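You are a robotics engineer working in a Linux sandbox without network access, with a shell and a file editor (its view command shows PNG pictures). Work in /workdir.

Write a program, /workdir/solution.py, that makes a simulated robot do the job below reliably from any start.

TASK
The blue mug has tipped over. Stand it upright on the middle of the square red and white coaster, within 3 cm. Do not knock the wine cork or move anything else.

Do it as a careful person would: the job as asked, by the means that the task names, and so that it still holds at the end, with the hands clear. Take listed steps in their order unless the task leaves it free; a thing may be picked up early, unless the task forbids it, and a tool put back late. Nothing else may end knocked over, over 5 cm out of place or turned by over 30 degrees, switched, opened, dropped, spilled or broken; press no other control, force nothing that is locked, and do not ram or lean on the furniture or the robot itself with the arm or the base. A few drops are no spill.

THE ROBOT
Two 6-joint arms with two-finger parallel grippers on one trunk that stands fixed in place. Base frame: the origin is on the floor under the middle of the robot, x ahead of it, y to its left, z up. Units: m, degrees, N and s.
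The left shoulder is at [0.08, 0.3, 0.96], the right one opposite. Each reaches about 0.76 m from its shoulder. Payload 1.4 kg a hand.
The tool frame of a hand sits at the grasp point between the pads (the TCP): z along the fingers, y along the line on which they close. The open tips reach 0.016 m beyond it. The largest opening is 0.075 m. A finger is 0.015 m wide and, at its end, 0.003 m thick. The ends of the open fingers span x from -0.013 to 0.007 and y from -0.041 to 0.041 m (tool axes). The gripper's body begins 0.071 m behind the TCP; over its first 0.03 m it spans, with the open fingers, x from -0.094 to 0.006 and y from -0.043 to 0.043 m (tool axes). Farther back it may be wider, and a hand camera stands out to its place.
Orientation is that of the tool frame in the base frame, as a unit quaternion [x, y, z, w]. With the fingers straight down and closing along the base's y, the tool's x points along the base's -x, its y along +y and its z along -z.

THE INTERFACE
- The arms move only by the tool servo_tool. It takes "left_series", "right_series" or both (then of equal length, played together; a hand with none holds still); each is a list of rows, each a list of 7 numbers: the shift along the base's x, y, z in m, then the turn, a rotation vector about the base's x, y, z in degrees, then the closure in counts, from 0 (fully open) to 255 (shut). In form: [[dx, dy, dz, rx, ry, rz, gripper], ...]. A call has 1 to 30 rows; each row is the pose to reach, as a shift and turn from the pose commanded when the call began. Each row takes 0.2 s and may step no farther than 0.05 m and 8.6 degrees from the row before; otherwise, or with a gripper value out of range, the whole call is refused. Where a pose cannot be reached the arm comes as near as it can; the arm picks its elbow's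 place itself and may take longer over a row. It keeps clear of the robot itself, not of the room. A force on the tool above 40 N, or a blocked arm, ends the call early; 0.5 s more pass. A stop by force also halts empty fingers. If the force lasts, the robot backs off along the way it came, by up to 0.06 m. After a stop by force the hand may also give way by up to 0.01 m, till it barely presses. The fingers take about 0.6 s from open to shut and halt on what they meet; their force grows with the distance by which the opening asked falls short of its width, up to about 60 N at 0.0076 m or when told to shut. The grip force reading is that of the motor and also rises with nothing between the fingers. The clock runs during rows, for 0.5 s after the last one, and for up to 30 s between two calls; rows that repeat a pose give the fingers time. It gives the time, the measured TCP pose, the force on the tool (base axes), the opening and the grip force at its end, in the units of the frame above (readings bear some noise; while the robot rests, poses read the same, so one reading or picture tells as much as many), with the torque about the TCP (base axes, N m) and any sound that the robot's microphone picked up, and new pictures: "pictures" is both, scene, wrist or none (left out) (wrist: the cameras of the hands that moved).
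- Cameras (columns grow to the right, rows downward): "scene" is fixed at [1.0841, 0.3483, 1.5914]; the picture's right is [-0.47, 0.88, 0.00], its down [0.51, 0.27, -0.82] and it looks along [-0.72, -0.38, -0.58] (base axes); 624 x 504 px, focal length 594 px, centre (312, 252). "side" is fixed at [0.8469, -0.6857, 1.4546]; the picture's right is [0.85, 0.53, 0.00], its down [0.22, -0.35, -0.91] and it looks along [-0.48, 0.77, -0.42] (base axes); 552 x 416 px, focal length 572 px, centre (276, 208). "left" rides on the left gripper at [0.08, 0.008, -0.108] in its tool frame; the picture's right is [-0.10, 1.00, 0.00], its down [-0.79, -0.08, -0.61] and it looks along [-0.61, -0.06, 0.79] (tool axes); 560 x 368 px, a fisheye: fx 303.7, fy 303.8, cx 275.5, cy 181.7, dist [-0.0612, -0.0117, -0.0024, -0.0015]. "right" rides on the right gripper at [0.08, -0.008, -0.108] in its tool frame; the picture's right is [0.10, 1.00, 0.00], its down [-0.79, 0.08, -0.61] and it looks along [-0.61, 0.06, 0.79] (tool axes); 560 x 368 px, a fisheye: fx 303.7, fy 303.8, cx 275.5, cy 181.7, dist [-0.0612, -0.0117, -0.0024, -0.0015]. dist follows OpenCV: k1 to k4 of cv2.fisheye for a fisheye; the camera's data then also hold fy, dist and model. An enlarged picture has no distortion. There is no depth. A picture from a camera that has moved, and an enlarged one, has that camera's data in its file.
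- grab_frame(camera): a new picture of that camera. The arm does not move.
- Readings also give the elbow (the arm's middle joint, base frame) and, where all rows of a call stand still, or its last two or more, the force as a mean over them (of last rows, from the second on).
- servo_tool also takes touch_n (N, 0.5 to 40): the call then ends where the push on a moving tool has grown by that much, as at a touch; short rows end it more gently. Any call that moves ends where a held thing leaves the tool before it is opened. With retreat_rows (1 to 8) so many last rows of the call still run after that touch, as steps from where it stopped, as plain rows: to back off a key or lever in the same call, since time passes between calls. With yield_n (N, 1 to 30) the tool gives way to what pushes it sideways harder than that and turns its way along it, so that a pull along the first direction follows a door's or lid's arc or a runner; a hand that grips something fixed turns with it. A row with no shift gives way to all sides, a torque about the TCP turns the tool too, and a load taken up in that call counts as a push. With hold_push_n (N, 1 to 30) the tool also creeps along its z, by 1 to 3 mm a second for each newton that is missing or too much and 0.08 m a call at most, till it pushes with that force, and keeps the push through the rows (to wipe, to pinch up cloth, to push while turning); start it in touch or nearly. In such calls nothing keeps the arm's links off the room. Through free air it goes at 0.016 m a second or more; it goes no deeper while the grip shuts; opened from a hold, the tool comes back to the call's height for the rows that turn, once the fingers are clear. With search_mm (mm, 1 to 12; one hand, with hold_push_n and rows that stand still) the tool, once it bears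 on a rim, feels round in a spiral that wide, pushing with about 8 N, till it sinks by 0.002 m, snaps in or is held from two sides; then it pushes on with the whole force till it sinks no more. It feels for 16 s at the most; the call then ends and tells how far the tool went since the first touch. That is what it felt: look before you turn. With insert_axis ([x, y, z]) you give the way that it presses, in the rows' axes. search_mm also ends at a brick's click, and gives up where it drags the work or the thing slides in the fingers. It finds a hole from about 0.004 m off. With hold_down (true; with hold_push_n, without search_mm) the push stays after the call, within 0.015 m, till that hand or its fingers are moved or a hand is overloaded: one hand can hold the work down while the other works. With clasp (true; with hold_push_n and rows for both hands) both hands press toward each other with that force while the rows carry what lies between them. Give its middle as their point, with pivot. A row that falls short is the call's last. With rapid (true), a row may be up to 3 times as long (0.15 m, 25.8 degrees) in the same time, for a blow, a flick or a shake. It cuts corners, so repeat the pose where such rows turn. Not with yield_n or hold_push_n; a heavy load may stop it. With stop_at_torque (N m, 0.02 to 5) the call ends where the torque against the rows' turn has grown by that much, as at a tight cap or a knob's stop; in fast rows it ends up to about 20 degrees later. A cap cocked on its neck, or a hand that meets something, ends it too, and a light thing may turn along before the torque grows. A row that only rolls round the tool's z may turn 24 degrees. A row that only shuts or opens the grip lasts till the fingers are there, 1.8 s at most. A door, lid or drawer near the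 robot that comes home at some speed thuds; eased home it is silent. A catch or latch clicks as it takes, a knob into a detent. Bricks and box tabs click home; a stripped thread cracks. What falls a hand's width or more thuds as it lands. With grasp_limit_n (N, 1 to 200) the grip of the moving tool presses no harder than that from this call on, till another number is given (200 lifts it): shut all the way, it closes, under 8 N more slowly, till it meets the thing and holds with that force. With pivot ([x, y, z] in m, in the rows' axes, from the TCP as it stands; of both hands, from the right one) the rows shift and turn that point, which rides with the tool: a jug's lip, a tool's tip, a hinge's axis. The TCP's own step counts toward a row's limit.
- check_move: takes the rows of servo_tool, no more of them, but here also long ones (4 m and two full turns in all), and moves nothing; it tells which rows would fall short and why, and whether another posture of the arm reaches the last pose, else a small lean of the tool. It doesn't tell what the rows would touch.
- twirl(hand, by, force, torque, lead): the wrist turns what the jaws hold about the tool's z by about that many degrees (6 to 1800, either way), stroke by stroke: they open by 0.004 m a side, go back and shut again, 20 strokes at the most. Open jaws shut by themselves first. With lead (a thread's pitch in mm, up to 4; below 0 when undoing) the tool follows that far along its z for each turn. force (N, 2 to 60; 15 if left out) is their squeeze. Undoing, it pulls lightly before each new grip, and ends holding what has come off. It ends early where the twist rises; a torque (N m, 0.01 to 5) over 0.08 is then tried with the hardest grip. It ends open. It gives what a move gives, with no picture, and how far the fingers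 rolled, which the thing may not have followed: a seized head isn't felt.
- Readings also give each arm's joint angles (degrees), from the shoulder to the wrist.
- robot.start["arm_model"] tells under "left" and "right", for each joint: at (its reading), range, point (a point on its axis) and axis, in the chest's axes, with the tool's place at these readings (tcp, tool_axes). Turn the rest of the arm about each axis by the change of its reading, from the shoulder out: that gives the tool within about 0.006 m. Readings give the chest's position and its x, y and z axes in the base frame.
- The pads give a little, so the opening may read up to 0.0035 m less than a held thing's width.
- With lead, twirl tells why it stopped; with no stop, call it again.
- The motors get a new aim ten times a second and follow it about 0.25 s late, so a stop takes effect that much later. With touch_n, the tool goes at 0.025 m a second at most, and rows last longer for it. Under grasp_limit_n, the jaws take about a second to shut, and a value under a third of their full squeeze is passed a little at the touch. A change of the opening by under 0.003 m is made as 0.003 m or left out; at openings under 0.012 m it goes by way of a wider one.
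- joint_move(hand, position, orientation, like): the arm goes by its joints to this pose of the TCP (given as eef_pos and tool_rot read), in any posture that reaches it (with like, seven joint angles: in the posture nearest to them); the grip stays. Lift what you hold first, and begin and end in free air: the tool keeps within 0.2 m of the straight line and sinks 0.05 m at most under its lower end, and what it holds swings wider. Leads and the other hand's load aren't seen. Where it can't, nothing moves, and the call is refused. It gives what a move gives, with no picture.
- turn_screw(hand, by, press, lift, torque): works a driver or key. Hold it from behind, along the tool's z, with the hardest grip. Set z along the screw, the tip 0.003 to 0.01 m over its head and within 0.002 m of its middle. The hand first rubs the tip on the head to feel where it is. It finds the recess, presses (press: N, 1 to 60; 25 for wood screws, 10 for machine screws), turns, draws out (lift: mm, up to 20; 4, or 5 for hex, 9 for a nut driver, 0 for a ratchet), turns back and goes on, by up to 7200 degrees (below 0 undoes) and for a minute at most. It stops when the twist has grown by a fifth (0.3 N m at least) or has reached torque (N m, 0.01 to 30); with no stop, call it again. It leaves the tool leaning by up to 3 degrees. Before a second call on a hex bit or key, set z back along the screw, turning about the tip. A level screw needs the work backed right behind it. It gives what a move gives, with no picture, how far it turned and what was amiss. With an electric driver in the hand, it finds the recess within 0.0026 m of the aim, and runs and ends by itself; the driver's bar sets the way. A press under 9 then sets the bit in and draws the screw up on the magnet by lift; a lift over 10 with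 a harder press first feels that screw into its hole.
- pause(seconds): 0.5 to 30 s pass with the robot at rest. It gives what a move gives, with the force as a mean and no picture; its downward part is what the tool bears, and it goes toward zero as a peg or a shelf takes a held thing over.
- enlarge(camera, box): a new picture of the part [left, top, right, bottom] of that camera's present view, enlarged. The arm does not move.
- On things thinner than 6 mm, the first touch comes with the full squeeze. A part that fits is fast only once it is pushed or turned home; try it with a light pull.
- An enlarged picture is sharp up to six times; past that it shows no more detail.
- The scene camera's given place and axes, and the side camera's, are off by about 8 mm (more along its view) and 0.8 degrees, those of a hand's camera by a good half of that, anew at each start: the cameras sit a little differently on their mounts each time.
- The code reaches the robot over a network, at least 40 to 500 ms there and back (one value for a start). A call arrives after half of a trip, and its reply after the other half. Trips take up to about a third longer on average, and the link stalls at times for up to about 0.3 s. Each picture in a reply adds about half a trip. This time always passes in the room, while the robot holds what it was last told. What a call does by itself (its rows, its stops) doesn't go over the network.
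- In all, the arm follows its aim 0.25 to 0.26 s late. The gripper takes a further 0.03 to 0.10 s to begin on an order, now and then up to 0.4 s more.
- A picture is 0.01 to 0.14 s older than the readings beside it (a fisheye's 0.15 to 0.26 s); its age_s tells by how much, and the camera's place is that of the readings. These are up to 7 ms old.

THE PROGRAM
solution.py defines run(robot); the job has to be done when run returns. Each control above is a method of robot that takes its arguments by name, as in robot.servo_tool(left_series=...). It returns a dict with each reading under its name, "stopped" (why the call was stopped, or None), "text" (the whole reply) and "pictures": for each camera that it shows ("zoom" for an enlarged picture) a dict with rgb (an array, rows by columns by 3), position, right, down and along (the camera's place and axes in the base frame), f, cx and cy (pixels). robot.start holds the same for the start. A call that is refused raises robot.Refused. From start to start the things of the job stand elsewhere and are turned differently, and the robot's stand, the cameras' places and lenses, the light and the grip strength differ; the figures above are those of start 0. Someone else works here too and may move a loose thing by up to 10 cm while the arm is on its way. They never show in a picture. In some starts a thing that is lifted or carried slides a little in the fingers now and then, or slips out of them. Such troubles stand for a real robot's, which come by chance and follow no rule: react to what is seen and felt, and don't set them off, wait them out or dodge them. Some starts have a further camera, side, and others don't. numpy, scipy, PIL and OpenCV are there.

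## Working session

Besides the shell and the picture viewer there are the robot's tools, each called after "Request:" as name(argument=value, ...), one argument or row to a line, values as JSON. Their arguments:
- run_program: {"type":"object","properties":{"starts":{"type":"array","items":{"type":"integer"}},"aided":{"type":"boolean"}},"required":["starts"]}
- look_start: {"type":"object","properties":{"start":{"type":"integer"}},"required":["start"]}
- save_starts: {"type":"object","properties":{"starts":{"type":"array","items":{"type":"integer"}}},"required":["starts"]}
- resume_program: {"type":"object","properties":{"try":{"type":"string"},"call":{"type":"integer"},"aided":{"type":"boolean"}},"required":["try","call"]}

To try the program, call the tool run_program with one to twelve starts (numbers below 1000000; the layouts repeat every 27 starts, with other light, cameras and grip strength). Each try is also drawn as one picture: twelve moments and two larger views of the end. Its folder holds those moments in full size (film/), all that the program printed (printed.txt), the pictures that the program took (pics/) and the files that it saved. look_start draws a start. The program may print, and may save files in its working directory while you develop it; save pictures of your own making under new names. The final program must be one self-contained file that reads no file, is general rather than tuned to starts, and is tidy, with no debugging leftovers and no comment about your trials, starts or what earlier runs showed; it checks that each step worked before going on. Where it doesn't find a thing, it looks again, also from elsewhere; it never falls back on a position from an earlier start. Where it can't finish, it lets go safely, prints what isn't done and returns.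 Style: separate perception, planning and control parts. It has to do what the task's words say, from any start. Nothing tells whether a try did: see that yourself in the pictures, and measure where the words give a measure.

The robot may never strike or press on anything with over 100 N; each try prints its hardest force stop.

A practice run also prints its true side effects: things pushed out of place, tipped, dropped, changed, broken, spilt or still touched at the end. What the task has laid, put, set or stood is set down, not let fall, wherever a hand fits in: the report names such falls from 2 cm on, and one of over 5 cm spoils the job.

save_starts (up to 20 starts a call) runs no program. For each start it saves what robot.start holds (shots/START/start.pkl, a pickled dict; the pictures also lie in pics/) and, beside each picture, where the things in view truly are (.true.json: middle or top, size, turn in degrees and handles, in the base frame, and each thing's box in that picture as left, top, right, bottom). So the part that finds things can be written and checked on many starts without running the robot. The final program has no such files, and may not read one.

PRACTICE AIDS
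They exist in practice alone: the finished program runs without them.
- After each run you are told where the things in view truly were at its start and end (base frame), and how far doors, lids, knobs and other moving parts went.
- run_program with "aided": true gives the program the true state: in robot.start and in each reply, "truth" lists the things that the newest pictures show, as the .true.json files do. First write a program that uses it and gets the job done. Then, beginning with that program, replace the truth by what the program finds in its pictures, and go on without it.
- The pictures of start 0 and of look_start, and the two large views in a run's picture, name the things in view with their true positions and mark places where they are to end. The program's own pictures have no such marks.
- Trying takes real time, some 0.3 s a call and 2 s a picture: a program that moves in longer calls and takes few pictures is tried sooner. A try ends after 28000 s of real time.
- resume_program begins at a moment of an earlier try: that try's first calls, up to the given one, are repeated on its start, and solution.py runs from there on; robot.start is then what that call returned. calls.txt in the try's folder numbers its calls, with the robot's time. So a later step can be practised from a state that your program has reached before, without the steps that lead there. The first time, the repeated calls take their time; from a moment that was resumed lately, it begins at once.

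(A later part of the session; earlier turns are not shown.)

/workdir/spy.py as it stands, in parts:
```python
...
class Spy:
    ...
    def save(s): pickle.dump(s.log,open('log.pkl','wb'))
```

Request:
run_program(
  starts=[272027,437268,800797,417264,444509,830124,671905,720561,973444,810207,211537,642434],
)

```text
start 272027: the program ran to its end; ended at 77 s after 108 calls; force stops 0; side effects: none; picture: runs/039_start272027/film.png
truly, at the start (base frame, m): mug middle [0.618, -0.043, 0.931], turned -8.0 degrees; coaster middle [0.476, 0.375, 0.901], turned 36.0 degrees; wine cork middle [0.646, 0.389, 0.919], turned 89.0 degrees; lemon middle [0.562, -0.26, 0.95], turned -112.0 degrees; wooden board middle [0.57, -0.32, 0.911], turned -90.0 degrees; lime middle [0.577, -0.4, 0.945], turned -62.0 degrees; serving drawer middle [0.626, -0.135, 0.761], slid to 0.0 (shut 0.0, open 0.4); wooden spoon middle [0.702, 0.4, 0.908], turned 92.0 degrees; bar drawer middle [0.626, 0.55, 0.762], slid to 0.0 (shut 0.0, open 0.4)
truly, at the end (base frame, m): mug middle [0.486, 0.378, 0.949], turned 38.0 degrees; coaster middle [0.476, 0.375, 0.901], turned 36.0 degrees; wine cork middle [0.646, 0.389, 0.919], turned 89.0 degrees; lemon middle [0.562, -0.26, 0.95], turned -112.0 degrees
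truly, parts that move: serving drawer slides from 0 (shut) to 400 (open) mm: 0 at the start, 0 to 0 on the way, 0 at the end; bar drawer slides from 0 (shut) to 400 (open) mm: 0 at the start, 0 to 0 on the way, 0 at the end; corkscrew worm turns from 0 (shut) to 90 (open) degrees: -0 at the start, -0 to -0 on the way, -0 at the end; corkscrew lever turns from 0 (shut) to 130 (open) degrees: 0 at the start, 0 to 0 on the way, 0 at the end
The mug stands on the middle of the coaster.

start 437268: the program ran to its end; ended at 98 s after 114 calls; force stops 0; side effects: none; picture: runs/039_start437268/film.png
truly, at the start (base frame, m): mug middle [0.618, -0.093, 0.931], turned -8.0 degrees; coaster middle [0.462, 0.35, 0.901], turned 137.0 degrees; wine cork middle [0.63, 0.513, 0.919], turned -48.0 degrees; lemon middle [0.562, -0.31, 0.95], turned -112.0 degrees; wooden board middle [0.57, -0.37, 0.911], turned -90.0 degrees; lime middle [0.577, -0.45, 0.945], turned -62.0 degrees; serving drawer middle [0.626, -0.185, 0.761], slid to 0.0 (shut 0.0, open 0.4); bar drawer middle [0.626, 0.5, 0.762], slid to 0.0 (shut 0.0, open 0.4); wooden spoon middle [0.702, 0.35, 0.908], turned 92.0 degrees
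truly, at the end (base frame, m): mug middle [0.478, 0.36, 0.949], turned 40.0 degrees; coaster middle [0.462, 0.35, 0.901], turned 137.0 degrees; wine cork middle [0.63, 0.513, 0.919], turned -48.0 degrees; lemon middle [0.562, -0.31, 0.95], turned -112.0 degrees
truly, parts that move: serving drawer slides from 0 (shut) to 400 (open) mm: 0 at the start, 0 to 0 on the way, 0 at the end; bar drawer slides from 0 (shut) to 400 (open) mm: 0 at the start, 0 to 0 on the way, 0 at the end; corkscrew worm turns from 0 (shut) to 90 (open) degrees: -0 at the start, -0 to -0 on the way, -0 at the end; corkscrew lever turns from 0 (shut) to 130 (open) degrees: 0 at the start, 0 to 0 on the way, 0 at the end
The mug stands on the middle of the coaster.

start 800797: the program ran to its end; ended at 101 s after 91 calls; force stops 0; side effects: none; picture: runs/039_start800797/film.png
truly, at the start (base frame, m): mug middle [0.568, -0.093, 0.931], turned -8.0 degrees; coaster middle [0.5, 0.08, 0.901], turned -25.0 degrees; wine cork middle [0.415, 0.194, 0.919], turned -121.0 degrees; lemon middle [0.512, -0.31, 0.95], turned -112.0 degrees; wooden board middle [0.52, -0.37, 0.911], turned -90.0 degrees; lime middle [0.527, -0.45, 0.945], turned -62.0 degrees; serving drawer middle [0.576, -0.185, 0.761], slid to 0.0 (shut 0.0, open 0.4); wooden spoon middle [0.652, 0.35, 0.908], turned 92.0 degrees; bar drawer middle [0.576, 0.5, 0.762], slid to 0.0 (shut 0.0, open 0.4)
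truly, at the end (base frame, m): mug middle [0.516, 0.07, 0.949], turned -30.0 degrees; coaster middle [0.5, 0.08, 0.901], turned -25.0 degrees; wine cork middle [0.415, 0.194, 0.919], turned -121.0 degrees; lemon middle [0.512, -0.31, 0.95], turned -112.0 degrees; wooden board middle [0.52, -0.37, 0.911], turned -90.0 degrees; lime middle [0.527, -0.45, 0.945], turned -62.0 degrees; red wine bottle middle [0.704, 0.07, 1.049], turned -102.0 degrees
truly, parts that move: serving drawer slides from 0 (shut) to 400 (open) mm: 0 at the start, 0 to 0 on the way, 0 at the end; bar drawer slides from 0 (shut) to 400 (open) mm: 0 at the start, 0 to 0 on the way, 0 at the end; corkscrew worm turns from 0 (shut) to 90 (open) degrees: -0 at the start, -0 to -0 on the way, -0 at the end; corkscrew lever turns from 0 (shut) to 130 (open) degrees: 0 at the start, 0 to 0 on the way, 0 at the end
The mug stands on the middle of the coaster.

start 417264: the program ran to its end; ended at 93 s after 97 calls; force stops 0; side effects: none; picture: runs/039_start417264/film.png
truly, at the start (base frame, m): mug middle [0.668, -0.093, 0.931], turned -8.0 degrees; coaster middle [0.512, 0.06, 0.901], turned 123.0 degrees; wine cork middle [0.621, 0.207, 0.919], turned 147.0 degrees; lemon middle [0.612, -0.31, 0.95], turned -112.0 degrees; wooden board middle [0.62, -0.37, 0.911], turned -90.0 degrees; lime middle [0.627, -0.45, 0.945], turned -62.0 degrees; serving drawer middle [0.676, -0.186, 0.761], slid to 0.0 (shut 0.0, open 0.4); wooden spoon middle [0.752, 0.35, 0.908], turned 92.0 degrees; bar drawer middle [0.676, 0.5, 0.762], slid to 0.0 (shut 0.0, open 0.4)
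truly, at the end (base frame, m): mug middle [0.531, 0.055, 0.949], turned 0.0 degrees; coaster middle [0.515, 0.057, 0.901], turned 122.0 degrees; wine cork middle [0.621, 0.207, 0.919], turned 147.0 degrees; lemon middle [0.612, -0.31, 0.95], turned -112.0 degrees
truly, parts that move: serving drawer slides from 0 (shut) to 400 (open) mm: 0 at the start, 0 to 0 on the way, 0 at the end; bar drawer slides from 0 (shut) to 400 (open) mm: 0 at the start, 0 to 0 on the way, 0 at the end; corkscrew worm turns from 0 (shut) to 90 (open) degrees: -0 at the start, -0 to -0 on the way, -0 at the end; corkscrew lever turns from 0 (shut) to 130 (open) degrees: 0 at the start, 0 to 0 on the way, 0 at the end
The mug stands on the middle of the coaster.

start 444509: the program ran to its end; ended at 74 s after 99 calls; force stops 0; side effects: none; picture: runs/039_start444509/film.png
truly, at the start (base frame, m): mug middle [0.618, -0.093, 0.931], turned -8.0 degrees; coaster middle [0.51, 0.175, 0.901], turned -165.0 degrees; wine cork middle [0.441, 0.307, 0.919], turned 115.0 degrees; lemon middle [0.562, -0.31, 0.95], turned -112.0 degrees; wooden board middle [0.57, -0.37, 0.911], turned -90.0 degrees; lime middle [0.577, -0.45, 0.945], turned -62.0 degrees; serving drawer middle [0.626, -0.185, 0.761], slid to 0.0 (shut 0.0, open 0.4); bar drawer middle [0.626, 0.5, 0.762], slid to 0.0 (shut 0.0, open 0.4); wooden spoon middle [0.702, 0.35, 0.908], turned 92.0 degrees
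truly, at the end (base frame, m): mug middle [0.522, 0.174, 0.949], turned 3.0 degrees; coaster middle [0.51, 0.175, 0.901], turned -165.0 degrees; wine cork middle [0.441, 0.307, 0.919], turned 115.0 degrees; lemon middle [0.562, -0.31, 0.95], turned -112.0 degrees; wooden board middle [0.57, -0.37, 0.911], turned -90.0 degrees
truly, parts that move: serving drawer slides from 0 (shut) to 400 (open) mm: 0 at the start, 0 to 0 on the way, 0 at the end; bar drawer slides from 0 (shut) to 400 (open) mm: 0 at the start, 0 to 0 on the way, 0 at the end; corkscrew worm turns from 0 (shut) to 90 (open) degrees: -0 at the start, -0 to -0 on the way, -0 at the end; corkscrew lever turns from 0 (shut) to 130 (open) degrees: 0 at the start, 0 to 0 on the way, 0 at the end
The mug stands on the middle of the coaster.

start 830124: the program ran to its end; ended at 260 s after 244 calls; force stops 0; side effects: none; picture: runs/039_start830124/film.png
truly, at the start (base frame, m): mug middle [0.618, -0.043, 0.931], turned -8.0 degrees; coaster middle [0.546, 0.323, 0.901], turned -47.0 degrees; wine cork middle [0.478, 0.433, 0.919], turned 52.0 degrees; lemon middle [0.562, -0.26, 0.95], turned -112.0 degrees; wooden board middle [0.57, -0.32, 0.911], turned -90.0 degrees; lime middle [0.577, -0.4, 0.945], turned -62.0 degrees; serving drawer middle [0.626, -0.135, 0.761], slid to 0.0 (shut 0.0, open 0.4); wooden spoon middle [0.702, 0.4, 0.908], turned 92.0 degrees; bar drawer middle [0.626, 0.55, 0.762], slid to 0.0 (shut 0.0, open 0.4)
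truly, at the end (base frame, m): mug middle [0.55, 0.332, 0.949], turned 70.0 degrees; coaster middle [0.546, 0.323, 0.901], turned -47.0 degrees; wine cork middle [0.478, 0.433, 0.919], turned 52.0 degrees; lemon middle [0.562, -0.26, 0.95], turned -112.0 degrees; wooden board middle [0.57, -0.32, 0.911], turned -90.0 degrees
truly, parts that move: serving drawer slides from 0 (shut) to 400 (open) mm: 0 at the start, 0 to 0 on the way, 0 at the end; bar drawer slides from 0 (shut) to 400 (open) mm: 0 at the start, 0 to 0 on the way, 0 at the end; corkscrew worm turns from 0 (shut) to 90 (open) degrees: -0 at the start, -0 to -0 on the way, -0 at the end; corkscrew lever turns from 0 (shut) to 130 (open) degrees: 0 at the start, 0 to 0 on the way, 0 at the end
The mug stands on the middle of the coaster.

start 671905: the program ran to its end; ended at 97 s after 91 calls; force stops 0; side effects: none; picture: runs/039_start671905/film.png
truly, at the start (base frame, m): mug middle [0.568, -0.143, 0.931], turned -8.0 degrees; coaster middle [0.541, -0.007, 0.901], turned -109.0 degrees; wine cork middle [0.578, 0.285, 0.919], turned 34.0 degrees; lemon middle [0.512, -0.36, 0.95], turned -112.0 degrees; wooden board middle [0.52, -0.42, 0.911], turned -90.0 degrees; serving drawer middle [0.576, -0.236, 0.761], slid to 0.0 (shut 0.0, open 0.4); lime middle [0.527, -0.5, 0.945], turned -62.0 degrees; bar drawer middle [0.576, 0.45, 0.762], slid to 0.0 (shut 0.0, open 0.4); wooden spoon middle [0.652, 0.3, 0.908], turned 92.0 degrees
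truly, at the end (base frame, m): mug middle [0.55, -0.013, 0.949], turned -21.0 degrees; coaster middle [0.541, -0.007, 0.901], turned -109.0 degrees; wine cork middle [0.578, 0.285, 0.919], turned 34.0 degrees; lemon middle [0.512, -0.36, 0.95], turned -112.0 degrees; wooden board middle [0.52, -0.42, 0.911], turned -90.0 degrees; lime middle [0.527, -0.5, 0.945], turned -62.0 degrees; red wine bottle middle [0.704, 0.02, 1.049], turned -102.0 degrees
truly, parts that move: serving drawer slides from 0 (shut) to 400 (open) mm: 0 at the start, 0 to 0 on the way, 0 at the end; bar drawer slides from 0 (shut) to 400 (open) mm: 0 at the start, 0 to 0 on the way, 0 at the end; corkscrew lever turns from 0 (shut) to 130 (open) degrees: 0 at the start, 0 to 0 on the way, 0 at the end; corkscrew worm turns from 0 (shut) to 90 (open) degrees: -0 at the start, -0 to -0 on the way, -0 at the end
The mug stands on the middle of the coaster.

start 720561: the program ran to its end; ended at 84 s after 103 calls; force stops 0; side effects: none; picture: runs/039_start720561/film.png
truly, at the start (base frame, m): mug middle [0.668, -0.043, 0.931], turned -8.0 degrees; coaster middle [0.506, 0.069, 0.901], turned -5.0 degrees; wine cork middle [0.594, 0.31, 0.919], turned 94.0 degrees; wooden board middle [0.62, -0.32, 0.911], turned -90.0 degrees; lemon middle [0.612, -0.26, 0.95], turned -112.0 degrees; lime middle [0.627, -0.4, 0.945], turned -62.0 degrees; serving drawer middle [0.676, -0.135, 0.761], slid to 0.0 (shut 0.0, open 0.4); wooden spoon middle [0.752, 0.4, 0.908], turned 92.0 degrees; bar drawer middle [0.676, 0.55, 0.762], slid to 0.0 (shut 0.0, open 0.4)
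truly, at the end (base frame, m): mug middle [0.517, 0.069, 0.949], turned -7.0 degrees; coaster middle [0.506, 0.069, 0.901], turned -5.0 degrees; wine cork middle [0.594, 0.31, 0.919], turned 94.0 degrees; lemon middle [0.612, -0.26, 0.95], turned -112.0 degrees; wooden board middle [0.62, -0.32, 0.911], turned -90.0 degrees
truly, parts that move: serving drawer slides from 0 (shut) to 400 (open) mm: 0 at the start, 0 to 0 on the way, 0 at the end; bar drawer slides from 0 (shut) to 400 (open) mm: 0 at the start, 0 to 0 on the way, 0 at the end; corkscrew worm turns from 0 (shut) to 90 (open) degrees: -0 at the start, -0 to -0 on the way, -0 at the end; corkscrew lever turns from 0 (shut) to 130 (open) degrees: 0 at the start, 0 to 0 on the way, 0 at the end
The mug stands on the middle of the coaster.

start 973444: the program ran to its end; ended at 98 s after 97 calls; force stops 0; side effects: none; picture: runs/039_start973444/film.png
truly, at the start (base frame, m): mug middle [0.618, -0.093, 0.931], turned -8.0 degrees; coaster middle [0.619, 0.064, 0.901], turned 78.0 degrees; wine cork middle [0.6, 0.277, 0.919], turned -15.0 degrees; lemon middle [0.562, -0.31, 0.95], turned -112.0 degrees; wooden board middle [0.57, -0.37, 0.911], turned -90.0 degrees; lime middle [0.577, -0.45, 0.945], turned -62.0 degrees; serving drawer middle [0.626, -0.185, 0.761], slid to 0.0 (shut 0.0, open 0.4); bar drawer middle [0.626, 0.5, 0.762], slid to 0.0 (shut 0.0, open 0.4); wooden spoon middle [0.702, 0.35, 0.908], turned 92.0 degrees
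truly, at the end (base frame, m): mug middle [0.629, 0.057, 0.949], turned -34.0 degrees; coaster middle [0.619, 0.064, 0.901], turned 78.0 degrees; wine cork middle [0.6, 0.277, 0.919], turned -15.0 degrees; lemon middle [0.562, -0.31, 0.95], turned -112.0 degrees; wooden board middle [0.57, -0.37, 0.911], turned -90.0 degrees; lime middle [0.577, -0.45, 0.945], turned -62.0 degrees
truly, parts that move: serving drawer slides from 0 (shut) to 400 (open) mm: 0 at the start, 0 to 0 on the way, 0 at the end; bar drawer slides from 0 (shut) to 400 (open) mm: 0 at the start, 0 to 0 on the way, 0 at the end; corkscrew worm turns from 0 (shut) to 90 (open) degrees: -0 at the start, -0 to -0 on the way, -0 at the end; corkscrew lever turns from 0 (shut) to 130 (open) degrees: 0 at the start, 0 to 0 on the way, 0 at the end
The mug stands on the middle of the coaster.

start 810207: the program ran to its end; ended at 178 s after 138 calls; force stops 0; side effects: none; picture: runs/039_start810207/film.png
truly, at the start (base frame, m): mug middle [0.618, -0.043, 0.931], turned -8.0 degrees; coaster middle [0.536, 0.123, 0.901], turned -148.0 degrees; wine cork middle [0.556, 0.412, 0.919], turned -87.0 degrees; lemon middle [0.562, -0.26, 0.95], turned -112.0 degrees; wooden board middle [0.57, -0.32, 0.911], turned -90.0 degrees; lime middle [0.577, -0.4, 0.945], turned -62.0 degrees; serving drawer middle [0.626, -0.135, 0.761], slid to 0.0 (shut 0.0, open 0.4); wooden spoon middle [0.702, 0.4, 0.908], turned 92.0 degrees; bar drawer middle [0.626, 0.55, 0.762], slid to 0.0 (shut 0.0, open 0.4)
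truly, at the end (base frame, m): mug middle [0.549, 0.123, 0.949], turned 5.0 degrees; coaster middle [0.536, 0.123, 0.901], turned -148.0 degrees; wine cork middle [0.556, 0.412, 0.919], turned -87.0 degrees; lemon middle [0.562, -0.26, 0.95], turned -112.0 degrees; wooden board middle [0.57, -0.32, 0.911], turned -90.0 degrees
truly, parts that move: serving drawer slides from 0 (shut) to 400 (open) mm: 0 at the start, 0 to 0 on the way, 0 at the end; bar drawer slides from 0 (shut) to 400 (open) mm: 0 at the start, 0 to 0 on the way, 0 at the end; corkscrew worm turns from 0 (shut) to 90 (open) degrees: -0 at the start, -0 to -0 on the way, -0 at the end; corkscrew lever turns from 0 (shut) to 130 (open) degrees: 0 at the start, 0 to 0 on the way, 0 at the end
The mug stands on the middle of the coaster.

start 211537: the program ran to its end; ended at 86 s after 129 calls; force stops 0; side effects: none; picture: runs/039_start211537/film.png
truly, at the start (base frame, m): mug middle [0.618, -0.143, 0.931], turned -8.0 degrees; coaster middle [0.468, 0.1, 0.901], turned 150.0 degrees; wine cork middle [0.442, 0.2, 0.919], turned -37.0 degrees; lemon middle [0.562, -0.36, 0.95], turned -112.0 degrees; wooden board middle [0.57, -0.42, 0.911], turned -90.0 degrees; lime middle [0.577, -0.5, 0.945], turned -62.0 degrees; serving drawer middle [0.626, -0.236, 0.761], slid to 0.0 (shut 0.0, open 0.4); bar drawer middle [0.626, 0.45, 0.762], slid to 0.0 (shut 0.0, open 0.4); wooden spoon middle [0.702, 0.3, 0.908], turned 92.0 degrees
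truly, at the end (base frame, m): mug middle [0.479, 0.103, 0.949], turned 6.0 degrees; coaster middle [0.468, 0.1, 0.901], turned 150.0 degrees; wine cork middle [0.442, 0.2, 0.919], turned -37.0 degrees; lemon middle [0.562, -0.36, 0.95], turned -112.0 degrees
truly, parts that move: serving drawer slides from 0 (shut) to 400 (open) mm: 0 at the start, 0 to 0 on the way, 0 at the end; bar drawer slides from 0 (shut) to 400 (open) mm: 0 at the start, 0 to 0 on the way, 0 at the end; corkscrew worm turns from 0 (shut) to 90 (open) degrees: -0 at the start, -0 to -0 on the way, -0 at the end; corkscrew lever turns from 0 (shut) to 130 (open) degrees: 0 at the start, 0 to 0 on the way, 0 at the end
The mug stands on the middle of the coaster.

start 642434: the program ran to its end; ended at 82 s after 102 calls; force stops 0; side effects: none; picture: runs/039_start642434/film.png
truly, at the start (base frame, m): mug middle [0.668, -0.093, 0.931], turned -8.0 degrees; coaster middle [0.538, 0.097, 0.901], turned 101.0 degrees; wine cork middle [0.679, 0.151, 0.919], turned -28.0 degrees; lemon middle [0.612, -0.31, 0.95], turned -112.0 degrees; wooden board middle [0.62, -0.37, 0.911], turned -90.0 degrees; lime middle [0.627, -0.45, 0.945], turned -62.0 degrees; serving drawer middle [0.676, -0.186, 0.761], slid to 0.0 (shut 0.0, open 0.4); wooden spoon middle [0.752, 0.35, 0.908], turned 92.0 degrees; bar drawer middle [0.676, 0.5, 0.762], slid to 0.0 (shut 0.0, open 0.4)
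truly, at the end (base frame, m): mug middle [0.547, 0.09, 0.949], turned -35.0 degrees; coaster middle [0.538, 0.097, 0.901], turned 101.0 degrees; wine cork middle [0.679, 0.151, 0.919], turned -28.0 degrees; lemon middle [0.612, -0.31, 0.95], turned -112.0 degrees; wooden board middle [0.62, -0.37, 0.911], turned -90.0 degrees
truly, parts that move: serving drawer slides from 0 (shut) to 400 (open) mm: 0 at the start, 0 to 0 on the way, 0 at the end; bar drawer slides from 0 (shut) to 400 (open) mm: 0 at the start, 0 to 0 on the way, 0 at the end; corkscrew worm turns from 0 (shut) to 90 (open) degrees: -0 at the start, -0 to -0 on the way, -0 at the end; corkscrew lever turns from 0 (shut) to 130 (open) degrees: 0 at the start, 0 to 0 on the way, 0 at the end
The mug stands on the middle of the coaster.
```

View /workdir/runs/039_start830124/film.png

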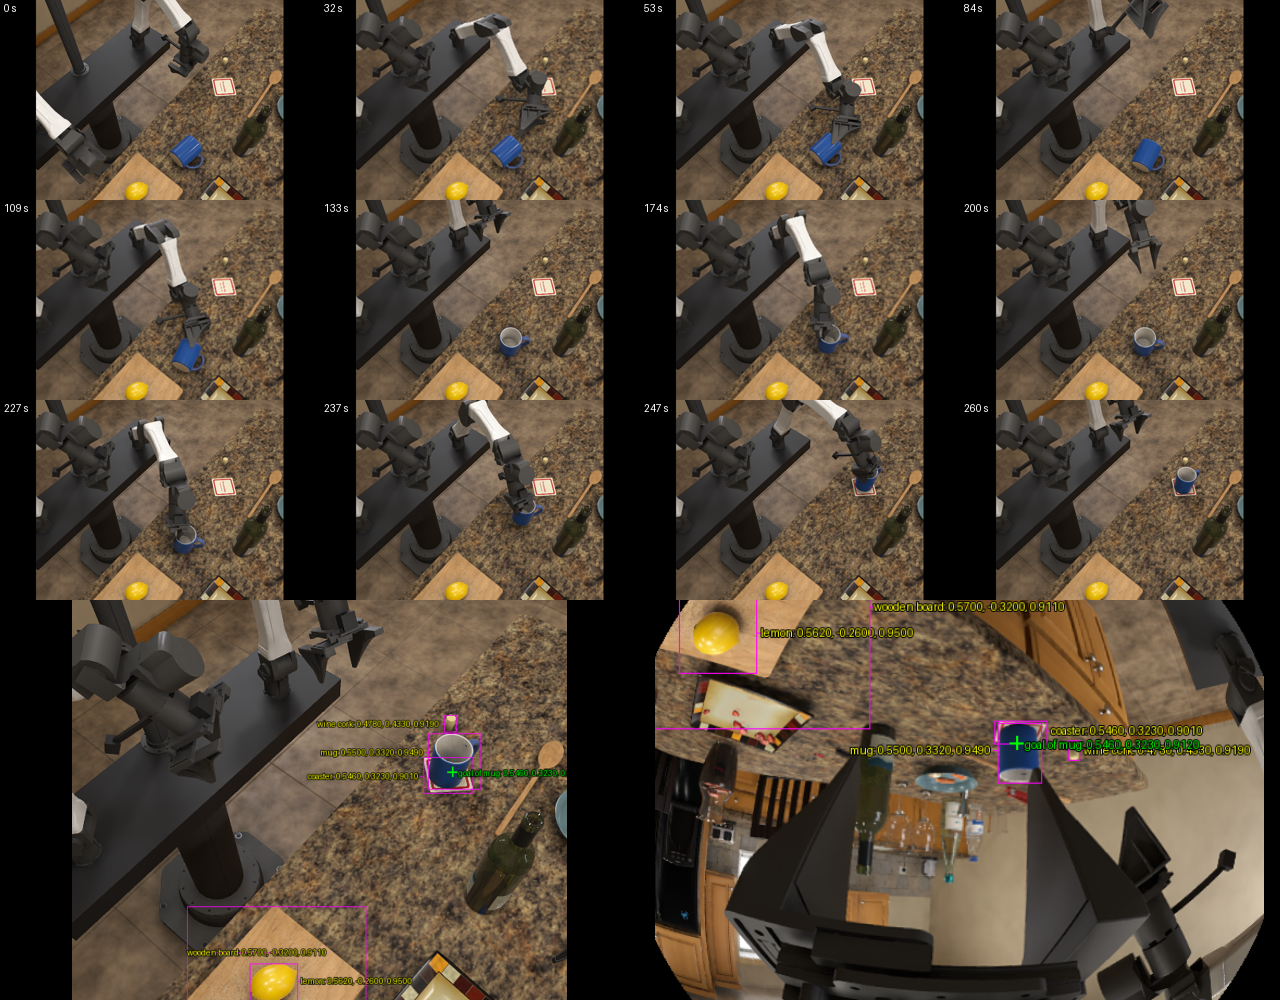

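View /workdir/runs/039_start810207/film.png

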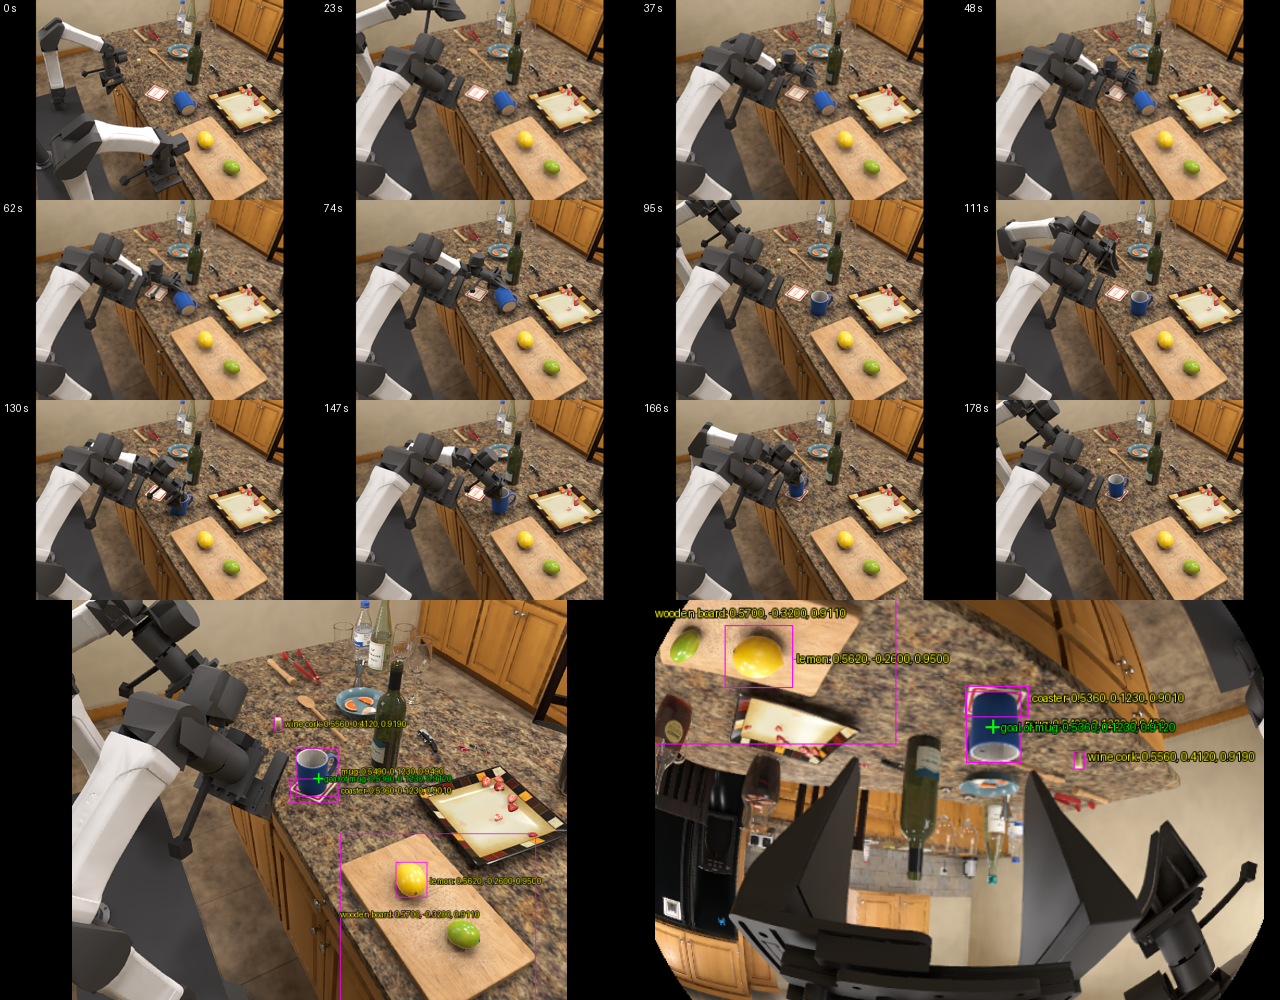

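```bash
cd /workdir && cat > strip.py <<'EOF'
"""all pictures of one camera in a run, as one sheet"""
import sys,glob,os
from PIL import Image,ImageDraw
run,cam,out=sys.argv[1:4]
fs=sorted(glob.glob(f'runs/{run}/pics/*_{cam}.png'));cols=8;w,h=240,160
S=Image.new('RGB',(cols*w,(len(fs)+cols-1)//cols*h))
for i,f in enumerate(fs):
    im=Image.open(f).convert('RGB');im.thumbnail((w,h));xy=(i%cols*w,i//cols*h);S.paste(im,xy);ImageDraw.Draw(S).text((xy[0]+3,xy[1]+3),os.path.basename(f)[:3],fill='yellow')
S.save(out)
EOF
python3 strip.py 039_start830124 left v/s1.png; python3 strip.py 039_start810207 left v/s2.png; python3 strip.py 039_start211537 left v/s3.png; for s in 830124 810207 211537; do awk '{printf "%s", substr($4,1,1)}' runs/039_start$s/calls.txt; echo; done
```

```text
ssssggggsgggsgggsggggsggggssggggssssggggsggggssggggsssssggggsgggsgggsggggsggggsggggssssggggsggggsggggsggggsssssggggsgggsgggsggggssggggssggggsggggssssggggsggggsggggssssggggsgggsgggsggggsggggsggggssssggggsggggsggggsggggsggggsggggsggggsggggsssgggg
ssssggggsgggsgggsggggsggggssggggssggggssssggggsggggsggggsggggsssssggggsgggsgggsggggsggggsggggsggggssssggggsggggsggggsggggsggggsggggsssgggg
ssssggggsgggsgggssggggsggggssggggssggggssssggggsggggsggggsggggsggggsggggsggggsggggsggggsggggsggggsggggsggggsggggsggggsggggsssgggg
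```

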